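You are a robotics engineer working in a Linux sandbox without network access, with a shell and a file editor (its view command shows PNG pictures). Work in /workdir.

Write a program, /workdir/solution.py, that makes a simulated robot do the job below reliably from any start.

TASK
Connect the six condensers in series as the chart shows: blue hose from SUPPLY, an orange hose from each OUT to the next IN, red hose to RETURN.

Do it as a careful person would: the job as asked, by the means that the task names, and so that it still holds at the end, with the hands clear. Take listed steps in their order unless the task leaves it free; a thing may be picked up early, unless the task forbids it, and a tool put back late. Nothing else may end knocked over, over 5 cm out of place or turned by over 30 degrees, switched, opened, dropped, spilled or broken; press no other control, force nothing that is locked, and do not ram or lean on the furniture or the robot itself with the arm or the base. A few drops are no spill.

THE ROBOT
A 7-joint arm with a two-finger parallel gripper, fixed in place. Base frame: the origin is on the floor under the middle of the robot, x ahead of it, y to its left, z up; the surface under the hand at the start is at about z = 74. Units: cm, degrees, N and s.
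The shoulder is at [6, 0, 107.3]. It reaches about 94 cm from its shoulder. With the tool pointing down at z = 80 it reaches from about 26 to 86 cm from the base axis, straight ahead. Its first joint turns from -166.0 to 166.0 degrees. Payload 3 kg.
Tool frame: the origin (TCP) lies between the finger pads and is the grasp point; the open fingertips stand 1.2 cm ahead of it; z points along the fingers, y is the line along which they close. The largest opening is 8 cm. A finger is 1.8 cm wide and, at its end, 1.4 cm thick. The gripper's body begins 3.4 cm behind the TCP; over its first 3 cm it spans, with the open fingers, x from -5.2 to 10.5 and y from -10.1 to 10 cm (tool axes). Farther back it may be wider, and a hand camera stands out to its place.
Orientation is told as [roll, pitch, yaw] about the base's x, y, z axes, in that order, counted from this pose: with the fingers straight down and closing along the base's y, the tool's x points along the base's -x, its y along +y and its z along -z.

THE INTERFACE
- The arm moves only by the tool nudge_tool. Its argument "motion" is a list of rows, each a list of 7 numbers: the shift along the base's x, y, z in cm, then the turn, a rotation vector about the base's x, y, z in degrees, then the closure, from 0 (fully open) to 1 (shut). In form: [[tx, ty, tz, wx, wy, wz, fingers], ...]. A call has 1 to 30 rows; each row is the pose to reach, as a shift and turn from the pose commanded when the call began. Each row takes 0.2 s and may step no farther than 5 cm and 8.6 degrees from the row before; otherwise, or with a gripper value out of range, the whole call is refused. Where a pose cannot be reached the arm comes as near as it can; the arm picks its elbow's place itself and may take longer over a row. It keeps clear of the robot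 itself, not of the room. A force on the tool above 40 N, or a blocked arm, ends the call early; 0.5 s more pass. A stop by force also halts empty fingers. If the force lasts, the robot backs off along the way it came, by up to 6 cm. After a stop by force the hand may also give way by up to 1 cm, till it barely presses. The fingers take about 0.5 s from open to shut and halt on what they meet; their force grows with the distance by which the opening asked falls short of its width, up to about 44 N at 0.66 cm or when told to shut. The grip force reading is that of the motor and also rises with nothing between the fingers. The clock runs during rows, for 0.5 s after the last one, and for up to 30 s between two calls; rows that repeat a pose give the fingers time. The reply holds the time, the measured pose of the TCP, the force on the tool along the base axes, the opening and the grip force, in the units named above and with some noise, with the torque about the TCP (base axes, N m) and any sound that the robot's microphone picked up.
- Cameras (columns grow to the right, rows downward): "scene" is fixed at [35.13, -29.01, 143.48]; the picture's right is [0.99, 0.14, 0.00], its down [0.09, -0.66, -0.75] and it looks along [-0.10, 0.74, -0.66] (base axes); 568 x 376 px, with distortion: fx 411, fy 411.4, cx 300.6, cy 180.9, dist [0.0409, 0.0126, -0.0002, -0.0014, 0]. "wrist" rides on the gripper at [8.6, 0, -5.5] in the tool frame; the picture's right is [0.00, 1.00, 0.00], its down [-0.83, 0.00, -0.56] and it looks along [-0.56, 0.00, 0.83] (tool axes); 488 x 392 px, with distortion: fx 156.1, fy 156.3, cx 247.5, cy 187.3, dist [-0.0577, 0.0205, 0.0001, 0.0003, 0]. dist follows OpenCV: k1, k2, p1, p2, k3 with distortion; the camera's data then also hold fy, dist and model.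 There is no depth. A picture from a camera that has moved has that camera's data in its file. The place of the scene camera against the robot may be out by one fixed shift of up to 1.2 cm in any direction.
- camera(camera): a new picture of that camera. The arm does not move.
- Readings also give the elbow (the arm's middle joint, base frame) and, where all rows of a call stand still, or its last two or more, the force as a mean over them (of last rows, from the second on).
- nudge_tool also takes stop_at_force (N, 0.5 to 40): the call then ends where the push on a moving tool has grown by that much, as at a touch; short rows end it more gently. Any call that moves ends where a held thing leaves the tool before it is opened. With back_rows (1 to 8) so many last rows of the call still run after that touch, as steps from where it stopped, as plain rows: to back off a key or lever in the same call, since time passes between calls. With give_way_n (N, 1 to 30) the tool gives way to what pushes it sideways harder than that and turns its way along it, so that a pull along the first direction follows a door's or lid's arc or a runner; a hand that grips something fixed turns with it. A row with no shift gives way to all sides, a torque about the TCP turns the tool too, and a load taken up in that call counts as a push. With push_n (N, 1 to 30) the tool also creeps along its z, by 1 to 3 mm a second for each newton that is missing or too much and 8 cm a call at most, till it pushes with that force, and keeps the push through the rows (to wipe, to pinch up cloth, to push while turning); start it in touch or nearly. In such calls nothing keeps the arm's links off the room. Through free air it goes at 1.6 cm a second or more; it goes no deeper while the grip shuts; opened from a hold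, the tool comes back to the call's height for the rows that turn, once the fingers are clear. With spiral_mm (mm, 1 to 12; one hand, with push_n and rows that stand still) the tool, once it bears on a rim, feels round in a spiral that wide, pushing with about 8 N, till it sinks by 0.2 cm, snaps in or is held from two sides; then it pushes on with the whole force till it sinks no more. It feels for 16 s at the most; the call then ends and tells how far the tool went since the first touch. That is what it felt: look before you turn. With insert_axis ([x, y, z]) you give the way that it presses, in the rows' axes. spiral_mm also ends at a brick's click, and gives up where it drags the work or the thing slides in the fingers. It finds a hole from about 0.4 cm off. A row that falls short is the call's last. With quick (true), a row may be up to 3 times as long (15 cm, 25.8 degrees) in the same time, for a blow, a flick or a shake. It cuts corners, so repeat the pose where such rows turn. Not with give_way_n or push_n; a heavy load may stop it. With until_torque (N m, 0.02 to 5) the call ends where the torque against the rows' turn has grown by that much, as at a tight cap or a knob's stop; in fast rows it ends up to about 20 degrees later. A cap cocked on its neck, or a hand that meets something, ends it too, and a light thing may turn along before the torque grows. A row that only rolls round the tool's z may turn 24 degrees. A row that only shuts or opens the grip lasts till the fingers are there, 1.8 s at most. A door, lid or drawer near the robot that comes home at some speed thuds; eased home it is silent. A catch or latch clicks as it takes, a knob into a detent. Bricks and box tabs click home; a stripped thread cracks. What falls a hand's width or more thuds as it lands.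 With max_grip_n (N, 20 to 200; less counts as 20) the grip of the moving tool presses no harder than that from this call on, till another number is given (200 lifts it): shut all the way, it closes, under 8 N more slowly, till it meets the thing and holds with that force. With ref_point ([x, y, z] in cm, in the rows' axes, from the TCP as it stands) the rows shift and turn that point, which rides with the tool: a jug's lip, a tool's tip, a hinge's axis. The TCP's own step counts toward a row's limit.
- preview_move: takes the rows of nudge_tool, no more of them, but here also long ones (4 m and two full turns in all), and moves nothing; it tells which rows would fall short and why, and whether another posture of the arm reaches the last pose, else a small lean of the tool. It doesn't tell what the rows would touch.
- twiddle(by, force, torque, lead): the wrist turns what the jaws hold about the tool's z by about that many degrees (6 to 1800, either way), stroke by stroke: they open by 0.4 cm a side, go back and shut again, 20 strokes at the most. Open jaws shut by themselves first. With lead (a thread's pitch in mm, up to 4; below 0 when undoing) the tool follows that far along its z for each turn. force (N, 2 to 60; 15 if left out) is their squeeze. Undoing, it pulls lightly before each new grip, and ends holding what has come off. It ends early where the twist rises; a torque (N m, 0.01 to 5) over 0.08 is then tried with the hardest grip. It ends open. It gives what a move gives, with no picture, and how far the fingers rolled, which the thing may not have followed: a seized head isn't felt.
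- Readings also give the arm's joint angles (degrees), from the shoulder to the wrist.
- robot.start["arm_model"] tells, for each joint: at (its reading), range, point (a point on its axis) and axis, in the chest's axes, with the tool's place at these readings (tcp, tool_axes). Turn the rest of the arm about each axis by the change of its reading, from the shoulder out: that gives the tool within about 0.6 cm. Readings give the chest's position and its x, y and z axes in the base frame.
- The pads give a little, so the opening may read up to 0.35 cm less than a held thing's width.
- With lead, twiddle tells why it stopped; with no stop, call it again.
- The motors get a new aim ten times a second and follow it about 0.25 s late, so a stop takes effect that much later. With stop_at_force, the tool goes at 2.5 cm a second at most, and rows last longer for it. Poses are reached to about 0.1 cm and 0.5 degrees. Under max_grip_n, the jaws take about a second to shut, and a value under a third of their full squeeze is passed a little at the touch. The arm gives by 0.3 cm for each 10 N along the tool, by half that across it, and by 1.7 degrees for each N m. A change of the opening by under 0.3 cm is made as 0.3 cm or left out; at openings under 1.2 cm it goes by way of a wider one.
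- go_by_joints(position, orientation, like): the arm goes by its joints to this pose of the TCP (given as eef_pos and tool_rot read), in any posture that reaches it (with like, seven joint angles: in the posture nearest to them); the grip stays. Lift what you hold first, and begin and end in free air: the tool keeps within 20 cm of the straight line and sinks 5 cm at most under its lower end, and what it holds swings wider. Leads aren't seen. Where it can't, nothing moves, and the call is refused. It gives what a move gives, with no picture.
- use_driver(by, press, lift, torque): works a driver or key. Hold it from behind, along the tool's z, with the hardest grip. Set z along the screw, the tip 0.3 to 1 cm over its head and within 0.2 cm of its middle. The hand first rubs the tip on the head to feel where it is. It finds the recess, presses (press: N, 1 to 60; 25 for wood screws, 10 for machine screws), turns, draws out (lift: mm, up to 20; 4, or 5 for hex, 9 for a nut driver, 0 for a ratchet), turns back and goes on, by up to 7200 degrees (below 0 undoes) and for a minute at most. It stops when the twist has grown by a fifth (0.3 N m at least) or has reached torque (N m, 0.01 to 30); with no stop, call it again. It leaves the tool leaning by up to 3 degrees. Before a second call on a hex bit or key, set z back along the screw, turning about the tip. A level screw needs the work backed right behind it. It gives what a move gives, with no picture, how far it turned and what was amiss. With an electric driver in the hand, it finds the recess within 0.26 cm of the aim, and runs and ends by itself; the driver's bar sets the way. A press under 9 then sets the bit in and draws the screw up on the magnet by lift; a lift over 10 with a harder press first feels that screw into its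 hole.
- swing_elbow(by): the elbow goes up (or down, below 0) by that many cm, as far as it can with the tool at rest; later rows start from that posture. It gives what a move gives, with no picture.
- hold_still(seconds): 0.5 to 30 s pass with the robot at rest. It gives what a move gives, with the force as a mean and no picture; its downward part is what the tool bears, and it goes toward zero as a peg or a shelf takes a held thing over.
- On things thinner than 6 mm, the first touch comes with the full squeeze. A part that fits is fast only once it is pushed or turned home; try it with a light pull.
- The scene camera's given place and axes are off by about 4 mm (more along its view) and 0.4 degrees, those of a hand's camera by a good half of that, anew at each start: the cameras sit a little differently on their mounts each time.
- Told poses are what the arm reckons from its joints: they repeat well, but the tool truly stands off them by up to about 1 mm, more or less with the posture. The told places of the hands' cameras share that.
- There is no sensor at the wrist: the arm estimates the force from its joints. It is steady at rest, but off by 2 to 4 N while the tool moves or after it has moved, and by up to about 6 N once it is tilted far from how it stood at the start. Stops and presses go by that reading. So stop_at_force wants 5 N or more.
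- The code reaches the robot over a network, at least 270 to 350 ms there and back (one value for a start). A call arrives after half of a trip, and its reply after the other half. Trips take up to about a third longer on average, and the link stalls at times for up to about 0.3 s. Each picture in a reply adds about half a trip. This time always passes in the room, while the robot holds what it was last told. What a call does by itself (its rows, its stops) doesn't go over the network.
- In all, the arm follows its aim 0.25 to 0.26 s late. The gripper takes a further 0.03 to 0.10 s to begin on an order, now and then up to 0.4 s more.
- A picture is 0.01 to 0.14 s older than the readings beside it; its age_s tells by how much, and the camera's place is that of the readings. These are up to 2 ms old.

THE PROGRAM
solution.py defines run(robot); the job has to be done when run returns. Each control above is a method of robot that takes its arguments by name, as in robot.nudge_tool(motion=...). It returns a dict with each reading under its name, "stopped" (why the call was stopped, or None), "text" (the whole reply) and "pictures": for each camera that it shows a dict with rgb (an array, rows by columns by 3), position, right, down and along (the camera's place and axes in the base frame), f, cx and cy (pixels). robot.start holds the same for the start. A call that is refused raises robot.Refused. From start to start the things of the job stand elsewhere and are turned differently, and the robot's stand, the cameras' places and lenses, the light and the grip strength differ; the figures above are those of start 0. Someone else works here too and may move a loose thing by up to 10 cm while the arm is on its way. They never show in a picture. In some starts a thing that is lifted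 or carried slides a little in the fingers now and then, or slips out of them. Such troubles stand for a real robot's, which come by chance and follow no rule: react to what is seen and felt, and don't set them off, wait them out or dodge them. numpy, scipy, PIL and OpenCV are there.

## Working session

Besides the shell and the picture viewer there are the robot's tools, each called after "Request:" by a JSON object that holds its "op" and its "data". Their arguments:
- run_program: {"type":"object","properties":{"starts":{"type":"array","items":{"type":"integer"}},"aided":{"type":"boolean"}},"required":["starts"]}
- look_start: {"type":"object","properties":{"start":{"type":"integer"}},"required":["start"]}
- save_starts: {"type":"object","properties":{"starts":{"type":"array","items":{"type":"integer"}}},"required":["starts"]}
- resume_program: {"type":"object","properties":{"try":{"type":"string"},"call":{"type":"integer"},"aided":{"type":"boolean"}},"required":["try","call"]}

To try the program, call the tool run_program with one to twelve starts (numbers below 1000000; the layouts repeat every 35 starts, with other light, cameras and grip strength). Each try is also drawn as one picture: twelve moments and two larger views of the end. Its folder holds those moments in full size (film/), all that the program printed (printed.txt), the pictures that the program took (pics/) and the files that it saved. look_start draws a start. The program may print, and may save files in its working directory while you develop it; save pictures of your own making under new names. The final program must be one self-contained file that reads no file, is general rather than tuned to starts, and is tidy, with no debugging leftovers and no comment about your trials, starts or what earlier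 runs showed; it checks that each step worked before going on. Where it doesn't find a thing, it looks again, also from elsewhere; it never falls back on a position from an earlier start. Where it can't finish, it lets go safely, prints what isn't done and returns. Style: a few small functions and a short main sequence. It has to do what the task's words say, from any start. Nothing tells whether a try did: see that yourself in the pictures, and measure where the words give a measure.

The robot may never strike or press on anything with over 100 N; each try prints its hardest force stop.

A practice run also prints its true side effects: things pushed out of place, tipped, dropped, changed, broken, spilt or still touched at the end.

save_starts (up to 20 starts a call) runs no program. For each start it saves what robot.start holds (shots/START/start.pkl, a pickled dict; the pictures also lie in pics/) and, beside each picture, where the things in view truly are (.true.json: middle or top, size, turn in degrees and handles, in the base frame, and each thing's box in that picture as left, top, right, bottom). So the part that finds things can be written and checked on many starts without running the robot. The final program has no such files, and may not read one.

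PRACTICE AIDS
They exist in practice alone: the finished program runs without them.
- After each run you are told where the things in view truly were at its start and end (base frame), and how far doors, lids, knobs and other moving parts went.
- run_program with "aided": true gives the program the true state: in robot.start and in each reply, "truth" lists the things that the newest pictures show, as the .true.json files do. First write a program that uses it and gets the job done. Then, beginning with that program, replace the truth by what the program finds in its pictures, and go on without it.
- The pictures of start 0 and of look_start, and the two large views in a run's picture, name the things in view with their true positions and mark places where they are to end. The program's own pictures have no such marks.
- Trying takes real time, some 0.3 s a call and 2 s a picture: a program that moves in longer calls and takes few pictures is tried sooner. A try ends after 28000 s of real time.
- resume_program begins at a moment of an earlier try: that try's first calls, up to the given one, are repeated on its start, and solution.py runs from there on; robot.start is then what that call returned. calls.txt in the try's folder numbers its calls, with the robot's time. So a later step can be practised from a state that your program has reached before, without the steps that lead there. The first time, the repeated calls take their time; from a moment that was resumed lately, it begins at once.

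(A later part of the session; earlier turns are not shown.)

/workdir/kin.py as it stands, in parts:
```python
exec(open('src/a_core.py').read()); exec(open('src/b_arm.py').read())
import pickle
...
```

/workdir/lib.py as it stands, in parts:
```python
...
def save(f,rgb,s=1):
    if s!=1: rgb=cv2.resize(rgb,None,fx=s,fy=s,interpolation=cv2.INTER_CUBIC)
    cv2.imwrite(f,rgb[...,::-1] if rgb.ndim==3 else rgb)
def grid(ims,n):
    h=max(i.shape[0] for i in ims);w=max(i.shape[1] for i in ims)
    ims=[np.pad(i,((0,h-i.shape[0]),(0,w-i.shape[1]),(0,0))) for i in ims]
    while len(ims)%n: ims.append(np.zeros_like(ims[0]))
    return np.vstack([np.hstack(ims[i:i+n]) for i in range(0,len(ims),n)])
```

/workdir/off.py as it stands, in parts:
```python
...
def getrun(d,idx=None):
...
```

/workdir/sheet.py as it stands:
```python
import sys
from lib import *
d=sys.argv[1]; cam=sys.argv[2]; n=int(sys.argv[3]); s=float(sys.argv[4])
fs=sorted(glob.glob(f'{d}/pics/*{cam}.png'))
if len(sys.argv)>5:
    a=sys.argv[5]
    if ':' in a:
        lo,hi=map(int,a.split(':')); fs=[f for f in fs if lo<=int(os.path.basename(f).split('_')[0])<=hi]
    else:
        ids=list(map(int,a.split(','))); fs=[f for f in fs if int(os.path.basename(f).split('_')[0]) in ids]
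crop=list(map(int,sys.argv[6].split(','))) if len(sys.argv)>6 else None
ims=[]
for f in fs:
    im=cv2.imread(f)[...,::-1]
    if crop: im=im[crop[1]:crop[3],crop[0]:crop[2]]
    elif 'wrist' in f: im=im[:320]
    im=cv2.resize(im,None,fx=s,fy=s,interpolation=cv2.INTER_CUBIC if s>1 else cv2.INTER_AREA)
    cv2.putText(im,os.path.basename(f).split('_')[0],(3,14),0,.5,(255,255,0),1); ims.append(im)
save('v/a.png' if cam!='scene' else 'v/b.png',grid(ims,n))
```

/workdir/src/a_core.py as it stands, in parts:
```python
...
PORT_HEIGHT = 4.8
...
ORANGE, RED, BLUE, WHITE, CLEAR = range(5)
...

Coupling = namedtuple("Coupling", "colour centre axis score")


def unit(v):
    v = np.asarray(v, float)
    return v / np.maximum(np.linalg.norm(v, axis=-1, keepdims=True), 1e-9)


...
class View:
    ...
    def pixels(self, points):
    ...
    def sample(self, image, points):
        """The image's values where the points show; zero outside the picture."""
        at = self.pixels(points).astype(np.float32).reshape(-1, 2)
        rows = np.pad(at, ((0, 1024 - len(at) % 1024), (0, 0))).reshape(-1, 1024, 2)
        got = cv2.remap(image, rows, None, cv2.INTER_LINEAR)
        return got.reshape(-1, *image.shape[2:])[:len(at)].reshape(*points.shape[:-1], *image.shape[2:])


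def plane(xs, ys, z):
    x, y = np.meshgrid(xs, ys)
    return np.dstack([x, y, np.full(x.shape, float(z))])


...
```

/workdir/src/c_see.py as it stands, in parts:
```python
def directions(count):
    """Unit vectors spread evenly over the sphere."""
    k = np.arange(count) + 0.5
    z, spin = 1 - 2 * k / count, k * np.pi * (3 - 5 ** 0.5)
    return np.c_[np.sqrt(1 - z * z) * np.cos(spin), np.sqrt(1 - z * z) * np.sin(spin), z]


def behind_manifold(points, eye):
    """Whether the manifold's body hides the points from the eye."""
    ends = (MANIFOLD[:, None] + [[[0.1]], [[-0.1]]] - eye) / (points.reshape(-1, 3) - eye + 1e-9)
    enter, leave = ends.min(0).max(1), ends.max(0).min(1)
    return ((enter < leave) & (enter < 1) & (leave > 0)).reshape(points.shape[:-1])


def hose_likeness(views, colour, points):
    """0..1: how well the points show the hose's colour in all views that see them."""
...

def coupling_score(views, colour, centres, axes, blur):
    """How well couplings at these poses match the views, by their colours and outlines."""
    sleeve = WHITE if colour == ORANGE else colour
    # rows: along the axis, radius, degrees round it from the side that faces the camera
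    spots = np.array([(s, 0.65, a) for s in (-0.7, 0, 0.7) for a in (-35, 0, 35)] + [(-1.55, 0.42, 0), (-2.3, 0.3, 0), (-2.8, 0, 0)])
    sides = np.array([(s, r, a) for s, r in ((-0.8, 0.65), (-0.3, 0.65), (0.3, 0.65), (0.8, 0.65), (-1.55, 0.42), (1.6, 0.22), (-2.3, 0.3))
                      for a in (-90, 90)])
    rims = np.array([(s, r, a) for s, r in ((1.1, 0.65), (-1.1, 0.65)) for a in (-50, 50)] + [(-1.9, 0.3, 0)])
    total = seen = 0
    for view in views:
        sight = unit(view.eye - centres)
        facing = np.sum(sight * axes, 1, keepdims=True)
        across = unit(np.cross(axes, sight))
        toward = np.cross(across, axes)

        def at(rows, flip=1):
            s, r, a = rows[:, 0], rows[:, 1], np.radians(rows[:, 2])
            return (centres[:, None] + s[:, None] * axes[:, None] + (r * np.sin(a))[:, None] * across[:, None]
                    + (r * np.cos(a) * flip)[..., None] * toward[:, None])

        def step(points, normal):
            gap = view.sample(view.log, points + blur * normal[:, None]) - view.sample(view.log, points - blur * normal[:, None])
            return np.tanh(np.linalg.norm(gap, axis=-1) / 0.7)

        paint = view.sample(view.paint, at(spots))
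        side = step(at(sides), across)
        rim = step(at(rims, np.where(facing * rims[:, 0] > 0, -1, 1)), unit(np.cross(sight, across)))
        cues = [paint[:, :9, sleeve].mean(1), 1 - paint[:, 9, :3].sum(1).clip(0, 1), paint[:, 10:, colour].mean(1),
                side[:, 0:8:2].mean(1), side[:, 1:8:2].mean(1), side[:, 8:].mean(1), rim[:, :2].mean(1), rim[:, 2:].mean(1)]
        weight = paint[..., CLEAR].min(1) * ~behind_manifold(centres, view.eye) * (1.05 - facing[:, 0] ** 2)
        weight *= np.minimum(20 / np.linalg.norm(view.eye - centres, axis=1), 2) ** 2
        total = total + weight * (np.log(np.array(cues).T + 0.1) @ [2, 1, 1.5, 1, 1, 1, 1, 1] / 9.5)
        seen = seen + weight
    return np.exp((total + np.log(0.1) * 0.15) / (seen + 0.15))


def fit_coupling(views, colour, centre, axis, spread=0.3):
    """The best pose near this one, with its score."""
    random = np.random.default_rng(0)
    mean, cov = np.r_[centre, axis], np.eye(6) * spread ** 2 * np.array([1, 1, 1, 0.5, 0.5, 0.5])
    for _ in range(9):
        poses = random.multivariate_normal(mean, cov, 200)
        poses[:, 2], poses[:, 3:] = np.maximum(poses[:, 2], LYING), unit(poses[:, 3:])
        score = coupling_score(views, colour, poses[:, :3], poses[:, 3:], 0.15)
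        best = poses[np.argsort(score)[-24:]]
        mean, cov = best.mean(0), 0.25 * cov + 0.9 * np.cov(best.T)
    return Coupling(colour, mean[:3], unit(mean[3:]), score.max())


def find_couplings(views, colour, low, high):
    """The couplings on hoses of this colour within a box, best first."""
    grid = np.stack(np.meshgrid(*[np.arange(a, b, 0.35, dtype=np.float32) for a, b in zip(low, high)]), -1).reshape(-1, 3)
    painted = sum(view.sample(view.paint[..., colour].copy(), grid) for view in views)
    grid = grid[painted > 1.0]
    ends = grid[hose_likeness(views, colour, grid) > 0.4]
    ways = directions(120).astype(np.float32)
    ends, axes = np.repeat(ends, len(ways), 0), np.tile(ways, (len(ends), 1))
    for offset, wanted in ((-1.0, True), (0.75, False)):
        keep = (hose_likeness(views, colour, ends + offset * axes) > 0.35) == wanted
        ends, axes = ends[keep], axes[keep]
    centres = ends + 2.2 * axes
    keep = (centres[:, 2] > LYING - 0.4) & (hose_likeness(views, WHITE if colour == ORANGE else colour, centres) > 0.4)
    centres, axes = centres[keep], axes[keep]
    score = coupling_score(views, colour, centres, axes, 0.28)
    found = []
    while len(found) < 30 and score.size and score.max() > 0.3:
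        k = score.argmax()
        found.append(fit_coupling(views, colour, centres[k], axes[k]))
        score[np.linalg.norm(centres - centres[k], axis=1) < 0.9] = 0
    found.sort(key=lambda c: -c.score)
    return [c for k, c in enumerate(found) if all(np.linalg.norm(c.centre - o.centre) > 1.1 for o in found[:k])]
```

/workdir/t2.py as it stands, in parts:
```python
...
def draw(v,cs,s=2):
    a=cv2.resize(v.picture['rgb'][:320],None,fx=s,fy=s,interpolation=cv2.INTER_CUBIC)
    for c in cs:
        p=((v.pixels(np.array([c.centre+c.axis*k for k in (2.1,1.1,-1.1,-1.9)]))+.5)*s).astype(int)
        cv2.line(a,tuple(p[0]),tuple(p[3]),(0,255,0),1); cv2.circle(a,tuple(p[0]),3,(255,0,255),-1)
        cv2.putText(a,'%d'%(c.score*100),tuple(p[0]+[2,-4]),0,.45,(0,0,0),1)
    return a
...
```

View /workdir/v/a.png

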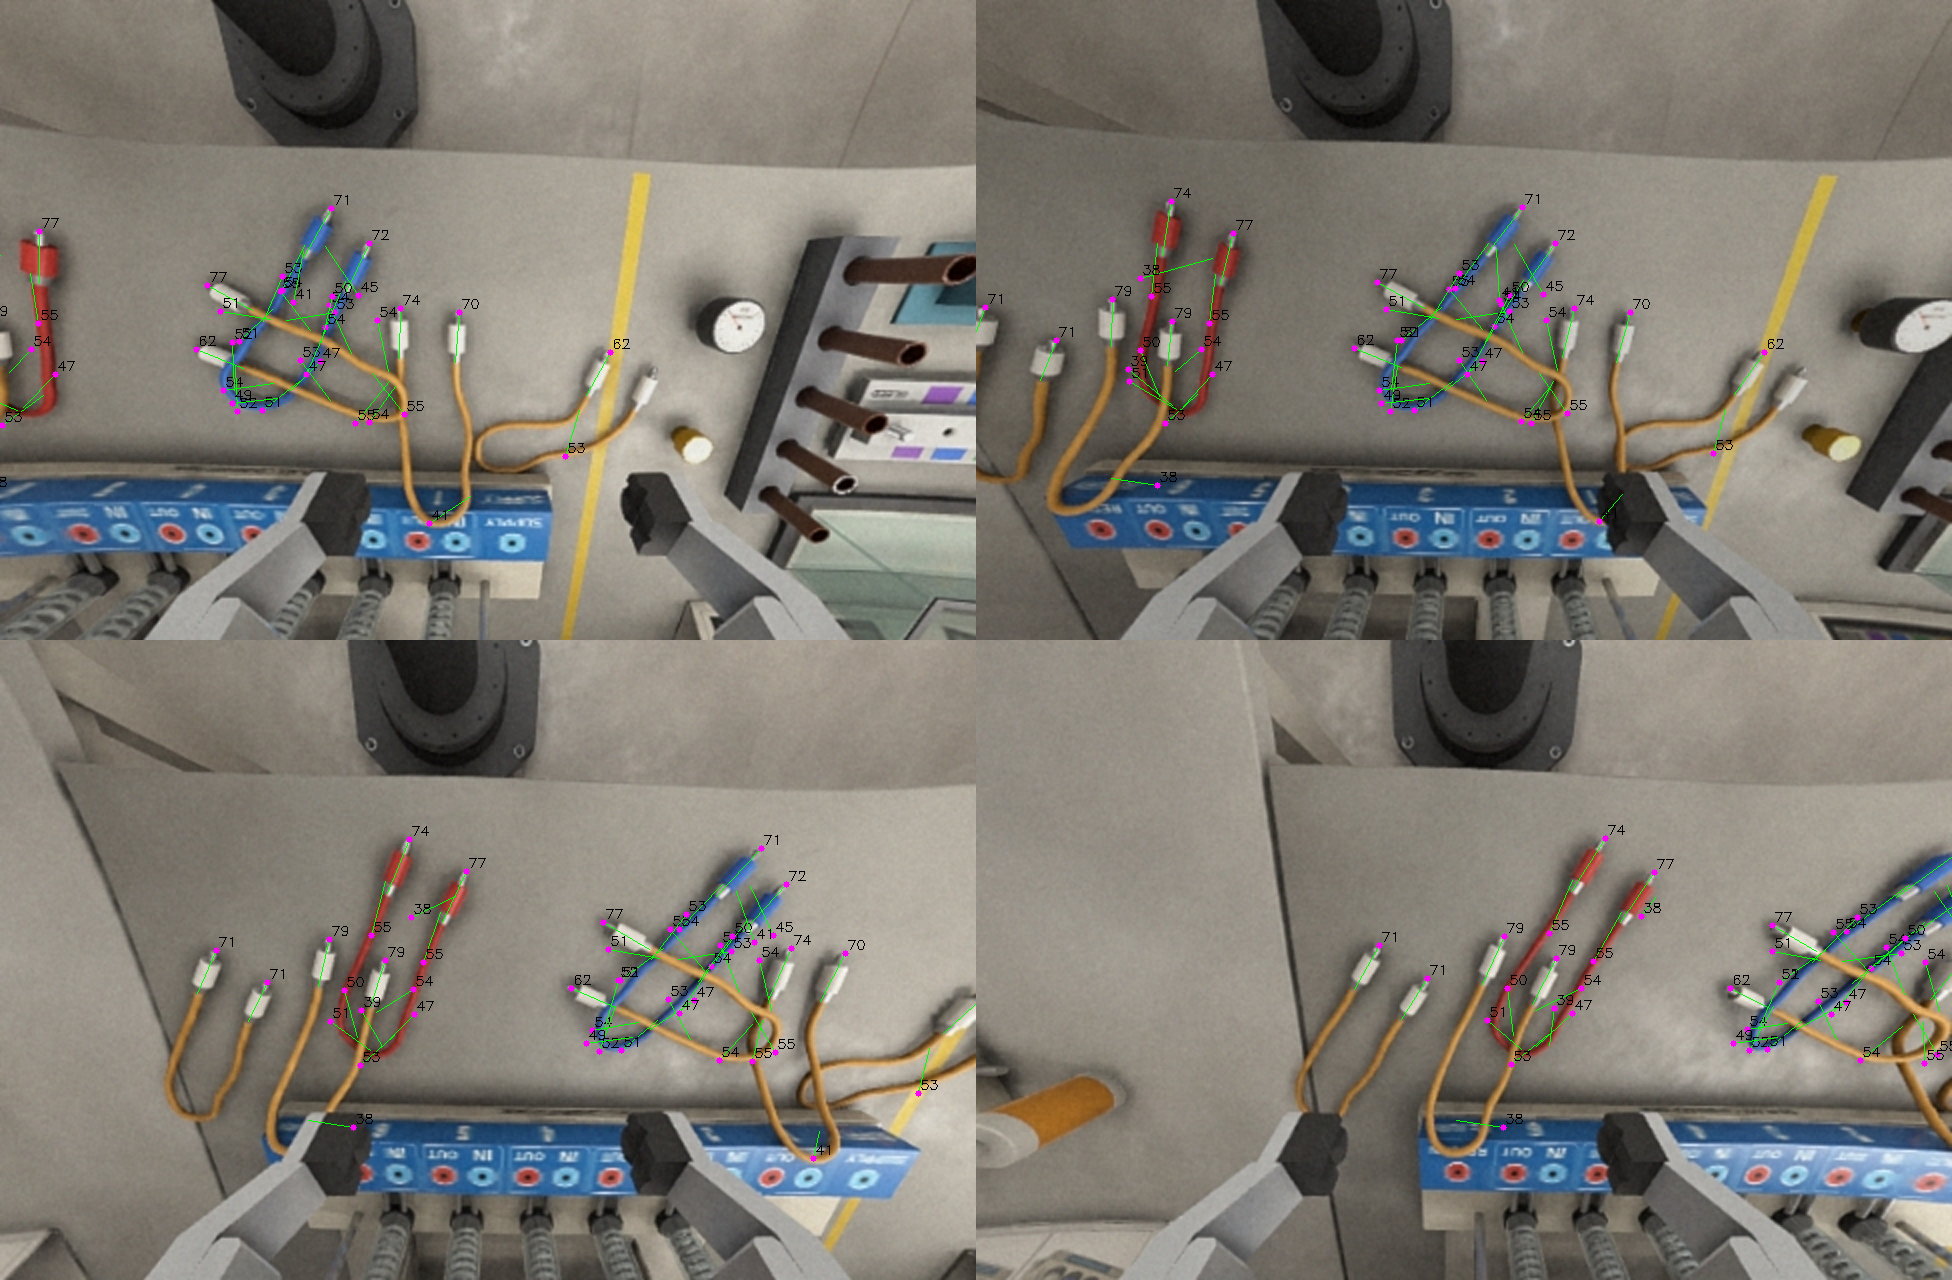

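```bash
cd /workdir; python3 - <<'E'
s=open('src/c_see.py').read()
a=s.index('def coupling_score'); b=s.index('def fit_coupling')
s=s[:a]+'''def coupling_score(views, colour, centres, axes, blur):
    """0..1: how well couplings at these poses match the views, by their colours and outlines."""
    total = seen = 0
    for view in views:
        sight = unit(view.eye - centres)
        facing = np.sum(sight * axes, 1, keepdims=True)
        across = unit(np.cross(axes, sight))
        toward, upward = np.cross(across, axes), np.cross(sight, across)

        def at(rows, flip=1):
            s, r, a = rows[:, 0], rows[:, 1], np.radians(rows[:, 2])
            return (centres[:, None] + s[:, None] * axes[:, None] + (r * np.sin(a))[:, None] * across[:, None]
                    + (r * np.cos(a) * flip)[..., None] * toward[:, None])

        def contrast(points, normal):
            step = view.sample(view.log, points + blur * normal[:, None]) - view.sample(view.log, points - blur * normal[:, None])
            return np.tanh(np.linalg.norm(step, axis=-1) / 0.7)

        paint = view.sample(view.paint, at(FACES))
        sleeve = paint[:, :9, WHITE if colour == ORANGE else colour]
        side, rim = contrast(at(SIDES), across), contrast(at(RIMS, np.where(facing * RIMS[:, 0] > 0, -1, 1)), upward)
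        cues = np.c_[sleeve, 1 - paint[:, 9, :3].sum(1).clip(0, 1), paint[:, 10:, colour], side, rim]
        weight = paint[..., CLEAR].min(1) * ~behind_manifold(centres, view.eye) * (1.05 - facing[:, 0] ** 2)
        weight *= np.minimum(20 / np.linalg.norm(view.eye - centres, axis=1), 2) ** 2
        total, seen = total + weight * (np.log(0.05 + 0.95 * cues) @ CUE_WEIGHTS) / CUE_WEIGHTS.sum(), seen + weight
    return np.exp((total + np.log(0.1) * 0.1) / (seen + 0.1))


'''+s[b:]
s=s.replace("score.max() > 0.3:","score.max() > 0.2:")
open('src/c_see.py','w').write(s)
s=open('src/a_core.py').read()
s=s.replace('''
Coupling = namedtuple''','''
# Points on a coupling: distance from the sleeve's middle toward the tip, radius, degrees from the camera's side.
FACES = np.array([(s, 0.65, a) for s in (-0.75, 0, 0.75) for a in (-42, 0, 42)] + [(-1.55, 0.42, 0), (-2.3, 0.3, 0), (-2.8, 0, 0)])
SIDES = np.array([(s, r, a) for s, r in ((-0.8, 0.65), (-0.3, 0.65), (0.3, 0.65), (0.8, 0.65), (-1.55, 0.42), (1.6, 0.22), (-2.3, 0.3))
                  for a in (-90, 90)])
RIMS = np.array([(s, 0.65, a) for s in (1.1, -1.1) for a in (-50, 50)] + [(-1.9, 0.3, 0)])
CUE_WEIGHTS = np.r_[[1] * 9, 2, 2, 1.5, [1] * 8, [0.5] * 6, [1.5] * 5]

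Coupling = namedtuple''')
open('src/a_core.py','w').write(s)
E
python3 t2.py 0 2 4 5 6 8 9 12 13 19 21 23
```

```text
start 0 t 8.7 [[79, 78, 75, 74, 68, 67, 62, 61, 58, 54, 47, 46, 46, 45, 45, 43, 41, 40], [70, 64, 38, 38, 33, 32, 32, 30], [64, 63, 40, 37, 36, 35, 34, 34, 32, 31, 31, 30, 30, 30, 29, 28]]
   mean [ 0.21 -0.    0.16  3.68  0.66] sd [0.05 0.05 0.05 2.4  0.07] minscore 0.55
start 2 t 5.5 [[80, 80, 80, 78, 78, 78, 76, 76, 74, 72, 49, 47, 45], [72, 72, 40, 37, 34, 34, 32, 29, 29, 25, 24], [68, 65, 45, 43, 42, 41, 39, 37, 35, 35, 35, 32, 31, 30, 28, 25]]
   mean [-0.06  0.09  0.12  2.48  0.75] sd [0.04 0.03 0.08 0.92 0.05] minscore 0.66
start 4 t 5.8 [[70, 70, 69, 69, 68, 67, 67, 67, 62, 58, 47, 47, 44, 42, 42, 42], [66, 66, 36, 35, 32, 30, 30, 29, 26, 24, 24], [64, 63, 36, 36, 35, 35, 35, 31, 29, 27, 27, 27, 24]]
   mean [ 0.07 -0.17  0.14  2.66  0.66] sd [0.04 0.07 0.05 1.54 0.04] minscore 0.59
start 5 t 5.6 [[76, 74, 73, 73, 72, 72, 66, 64, 56, 43, 43, 43], [68, 67, 37, 37, 35, 33, 30, 29, 25, 23], [65, 63, 41, 40, 36, 36, 35, 35, 34, 34, 33, 31, 31, 30, 29, 29, 28, 26]]
  missed orange [  2.4 -11.2  -4.3]
   mean [-0.19  0.03  0.12  2.66  0.68] sd [0.04 0.05 0.05 0.83 0.06] minscore 0.56
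start 6 t 6.1 [[74, 73, 73, 72, 72, 71, 71, 70, 66, 66, 46, 43, 42, 41, 40, 38], [66, 65, 37, 37, 36, 34, 31, 30], [66, 63, 37, 34, 34, 34, 33, 32, 31, 30, 28]]
   mean [ 0.07 -0.09  0.28  4.58  0.7 ] sd [0.04 0.03 0.03 3.59 0.04] minscore 0.63
start 8 t 6.4 [[76, 73, 70, 69, 68, 68, 66, 66, 65, 63, 49, 44, 44, 42, 42, 40], [67, 67, 40, 36, 30, 30, 30, 25, 24], [64, 62, 40, 36, 36, 35, 35, 34, 33, 30, 30, 28, 28, 27, 27, 26]]
   mean [-0.02  0.13  0.2   2.48  0.68] sd [0.03 0.04 0.06 2.56 0.04] minscore 0.63
start 9 t 6.8 [[75, 75, 72, 72, 71, 71, 70, 68, 68, 67, 48, 47, 47, 46, 45, 45, 45, 43], [67, 67, 36, 36, 33, 31, 29, 29, 28, 27, 23, 23], [64, 63, 38, 38, 37, 36, 35, 35, 34, 33, 33, 32, 32, 29, 28, 24]]
   mean [0.08 0.01 0.2  3.28 0.7 ] sd [0.04 0.04 0.04 1.51 0.04] minscore 0.63
start 12 t 7.3 [[79, 79, 78, 77, 74, 73, 72, 69, 67, 52, 47, 45, 45, 44], [69, 69, 40, 39, 37, 35, 34, 33, 32, 32, 31, 31, 30], [68, 66, 38, 38, 35, 34, 33, 33, 32, 31, 30, 30, 29, 29, 26]]
   mean [-0.08 -0.09  0.21  2.58  0.74] sd [0.05 0.03 0.03 2.38 0.05] minscore 0.67
start 13 t 9.1 [[80, 78, 78, 78, 76, 74, 74, 73, 71, 70, 50, 50], [74, 72, 40, 40, 34, 31, 29, 29, 28, 22], [70, 65, 40, 38, 35, 35, 33, 32, 30, 30, 30, 29, 29, 26]]
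   mean [ 0.13 -0.16  0.17  3.67  0.74] sd [0.03 0.04 0.04 4.71 0.04] minscore 0.66
start 19 t 6.7 [[76, 76, 73, 70, 70, 70, 65, 61, 59, 57, 46, 46, 46, 45, 43, 43, 43, 42], [71, 70, 39, 38, 36, 34, 32, 28, 28, 23], [67, 67, 39, 39, 38, 37, 35, 35, 35, 34, 34, 34, 33, 32, 32, 27]]
   mean [-0.16  0.1   0.22  5.29  0.68] sd [0.07 0.03 0.09 4.98 0.06] minscore 0.58
start 21 t 7.5 [[74, 73, 71, 67, 67, 67, 66, 65, 64, 63, 53, 44, 42], [67, 66, 35, 35, 32, 32, 31, 30, 28, 25, 22], [60, 60, 41, 39, 39, 38, 36, 36, 36, 35, 35, 33, 33, 32, 32, 31, 29]]
   mean [-0.05  0.1   0.18 37.49  0.67] sd [4.000e-02 5.000e-02 6.000e-02 6.818e+01 5.000e-02] minscore 0.60
start 23 t 8.9 [[79, 78, 74, 73, 71, 71, 71, 70, 63, 60, 49, 48, 47, 45], [72, 71, 41, 37, 36, 34, 34, 34, 33, 32, 32, 31, 30, 30, 30], [64, 34, 33, 33, 30, 30, 29, 29, 29, 29, 28, 26]]
  missed blue [ 10.6 -22.6  -4.2]
   mean [-0.02 -0.27  0.19 11.39  0.71] sd [0.04 0.05 0.07 7.09 0.06] minscore 0.61
```

```bash
cd /workdir; cat >> src/c_see.py <<'E'


def trace_hose(views, start, others):
    """Follow the hose from a coupling: its centre line, and the coupling at its far end if that is among `others`."""
    bends = directions(300)[:30]
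    paths, ways, scores = (start.centre - 2 * start.axis)[None, None], -start.axis[None], np.zeros(1)
    best = (-0.9, None, None)
    for count in range(1, round(HOSE_LENGTH / 0.8) + 5):
        side = unit(np.cross(ways, [0.31, 0.12, 0.94]))
        turned = (bends @ np.stack([side, np.cross(ways, side), ways], 1)).reshape(-1, 3)
        parent = np.repeat(np.arange(len(ways)), len(bends))
        points = paths[parent, -1] + 0.8 * turned
        gain = np.log(hose_likeness(views, start.colour, points)) - 2.5 * (1 - np.tile(bends[:, 2], len(ways)))
        gain -= 3 * (points[:, 2] < -PORT_HEIGHT) + 3 * (np.linalg.norm(paths[parent, :-6] - points[:, None], axis=2) < 0.45).any(1)
        order = np.argsort(-(scores[parent] + gain))
        cells = np.round(np.c_[points / 0.35, turned / 0.5])[order].astype(int) @ 1000 ** np.arange(6)
        keep = order[np.sort(np.unique(cells, return_index=True)[1])[:150]]
        paths, ways = np.concatenate([paths[parent[keep]], points[keep, None]], 1), turned[keep]
        scores = (scores[parent] + gain)[keep]
        if count == round(HOSE_LENGTH / 0.8):
            loose = paths[0]
        for other in others if count * 0.8 > HOSE_LENGTH - 8 else []:
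            miss = np.linalg.norm(paths[:, -1] - other.centre + 2.2 * other.axis, axis=1)
            fits = np.where((miss < 0.9) & (ways @ other.axis > 0.4), (scores - 3 * miss) / count, -9)
            if fits.max() > best[0]:
                best = (fits.max(), paths[fits.argmax()], other)
    return (loose, None, scores[0] / count) if best[1] is None else (best[1], best[2], best[0])
E
sed -i 's/^LYING = /HOSE_LENGTH = 30.0\nLYING = /' src/a_core.py
cat > t3.py <<'E'
exec(open('t2.py').read().split("if __name__")[0])
def drawp(a,v,path,col,s=2):
    p=((v.pixels(path)+.5)*s).astype(np.int32); cv2.polylines(a,[p],False,col,1)
if __name__=='__main__':
  out=[]
  for s in map(int,sys.argv[1:]):
    L,bench,view=getrun('runs/011_start%d'%s)
    vs=[view(i) for i in range(7)]
    cs=[c for col in range(3) for c in find_couplings(vs[:4],col,[-18,-32,-4.7],[68,-3,-1.5]) if c.score>.52]
    t=time.time(); R=[]
    for c in cs:
        R.append(trace_hose(vs,c,[o for o in cs if o.colour==c.colour and o is not c]))
    idx=lambda o:[k for k,c in enumerate(cs) if c is o][0] if o is not None else -1
    print(s,'t %.1f'%(time.time()-t),' '.join('%d>%d:%.0f(%.2f)'%(k,idx(r[1]),(len(r[0])-1)*.8,r[2]) for k,r in enumerate(R)))
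    for v in (vs[0],vs[2]):
        a=draw(v,cs)
        for r in R: drawp(a,v,r[0],(0,0,0) if r[1] is not None else (255,0,255))
        out.append(a[150:])
  save('v/a.png',grid(out,2))
E
python3 t3.py 0 4 19 23
```

```text
0 t 10.0 0>1:29(-0.19) 1>0:29(-0.18) 2>3:29(-0.14) 3>2:29(-0.15) 4>5:30(-0.29) 5>4:29(-0.29) 6>7:28(-0.39) 7>6:30(-0.53) 8>9:29(-0.41) 9>-1:30(-0.39) 10>11:29(-0.07) 11>10:29(-0.07) 12>13:29(-0.45) 13>12:30(-0.44)
4 t 11.0 0>5:30(-0.28) 1>6:30(-0.34) 2>3:29(-0.22) 3>2:29(-0.24) 4>7:30(-0.39) 5>0:30(-0.27) 6>1:29(-0.35) 7>4:29(-0.39) 8>9:29(-0.40) 9>8:30(-0.39) 10>11:29(-0.07) 11>10:29(-0.07) 12>13:29(-0.09) 13>12:29(-0.09)
19 t 14.0 0>1:30(-0.17) 1>0:29(-0.17) 2>8:29(-0.27) 3>4:29(-0.14) 4>3:29(-0.13) 5>6:29(-0.21) 6>5:29(-0.21) 7>5:34(-0.24) 8>2:29(-0.26) 9>6:26(-0.28) 10>11:29(-0.17) 11>10:29(-0.15) 12>13:29(-0.33) 13>12:30(-0.33)
23 t 9.4 0>1:30(-0.13) 1>0:30(-0.12) 2>7:30(-0.15) 3>8:30(-0.11) 4>6:30(-0.17) 5>-1:30(-0.13) 6>4:30(-0.18) 7>2:29(-0.15) 8>3:30(-0.12) 9>-1:30(-0.14) 10>11:28(-0.12) 11>10:29(-0.12) 12>-1:30(-0.40)
```

View /workdir/v/a.png

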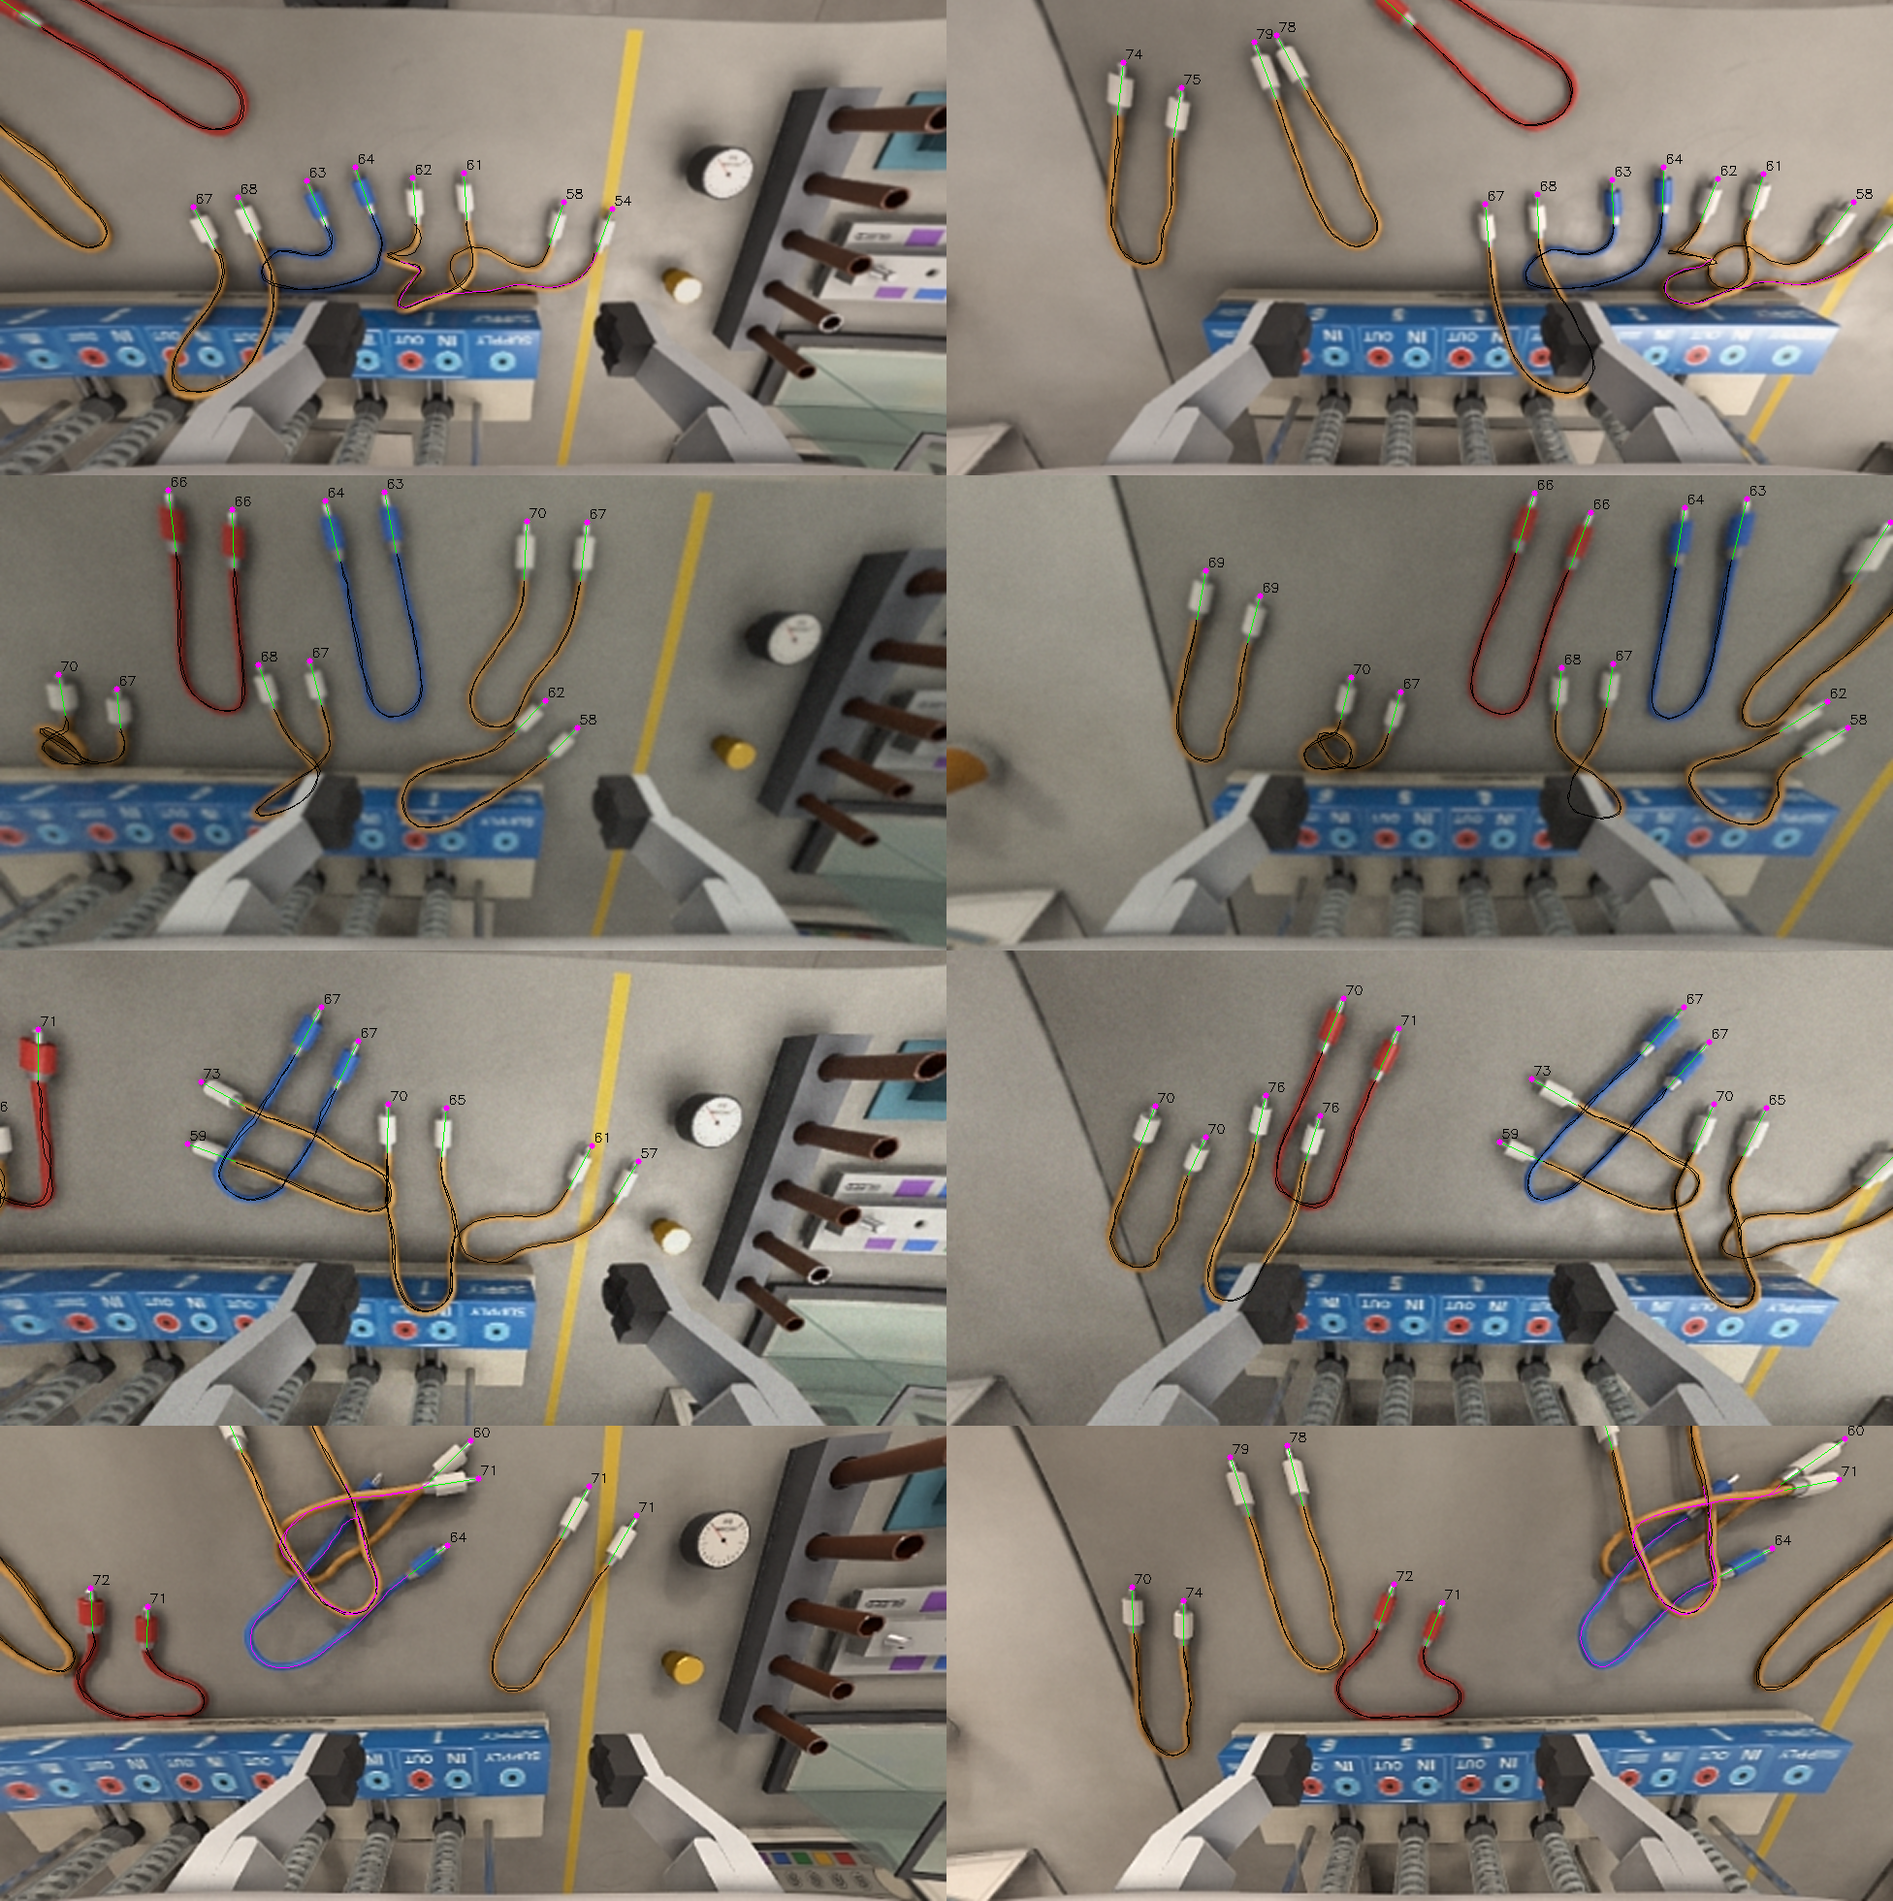

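```bash
cd /workdir; python3 - <<'E'
exec(open('off.py').read())
ims=[]
for s in (0,4,19,23,2,13):
    L,bench,view=getrun('runs/011_start%d'%s)
    row=[]
    for i,us in ((0,np.arange(-35,5,.1)),(3,np.arange(48,88,.1))):
        v=view(i); ns=np.arange(15,-35,-.1)
        im=v.sample(v.picture['rgb'],plane(us,ns,-4.8)).copy()
        for u in range(int(us[0]),int(us[-1])+1):
            if u%5==0: x=int((u-us[0])*10); im[:,x]=im[:,x]*.6; cv2.putText(im,str(u),(x,12),0,.4,(255,0,0),1)
        for n in range(-30,15,5): y=int((15-n)*10); im[y]=im[y]*.6; cv2.putText(im,str(n),(0,y),0,.4,(255,0,0),1)
        row.append(im)
        if s==0: print(v.eye.round(1))
    ims+=row
save('v/a.png',grid(ims,4))
E
```

```text
[  2.  -19.9  20.4]
[ 47.  -19.7  20.4]
```

View /workdir/v/a.png

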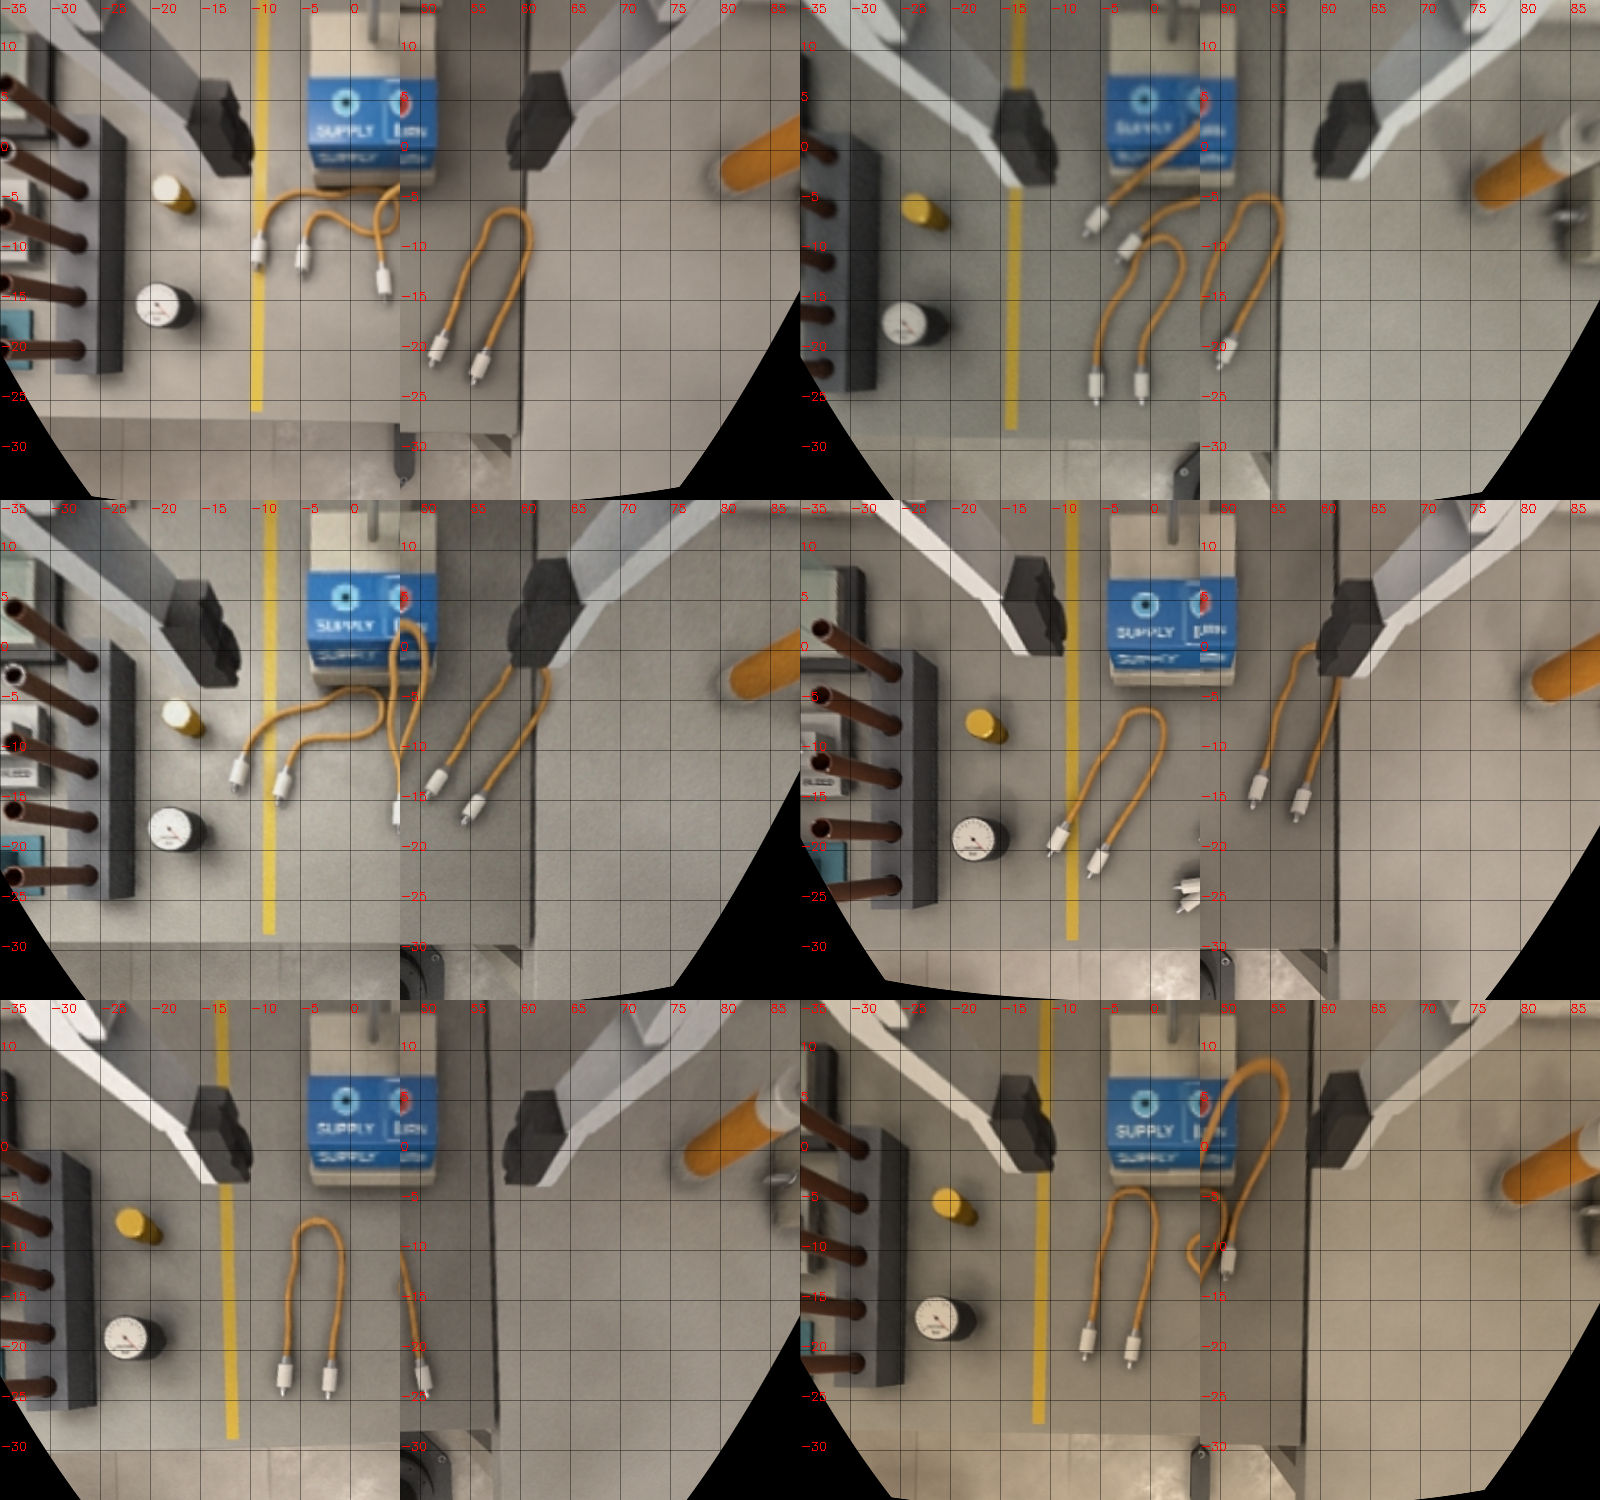

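```bash
cd /workdir; ls runs/009_start0/pics runs/008_start0/pics | grep png | tr '\n' ' '; python3 sheet.py runs/009_start0 wrist 4 2.4 0:100 150,120,350,320; cp v/a.png v/c.png;  python3 sheet.py runs/008_start0 wrist 4 2.4 0:100 150,120,350,320
```

```text
026_wrist.png 028_wrist.png 031_wrist.png 033_wrist.png 035_wrist.png 038_wrist.png 040_wrist.png 042_wrist.png 046_wrist.png 048_wrist.png 044_wrist.png 054_wrist.png 058_wrist.png 060_wrist.png 
```

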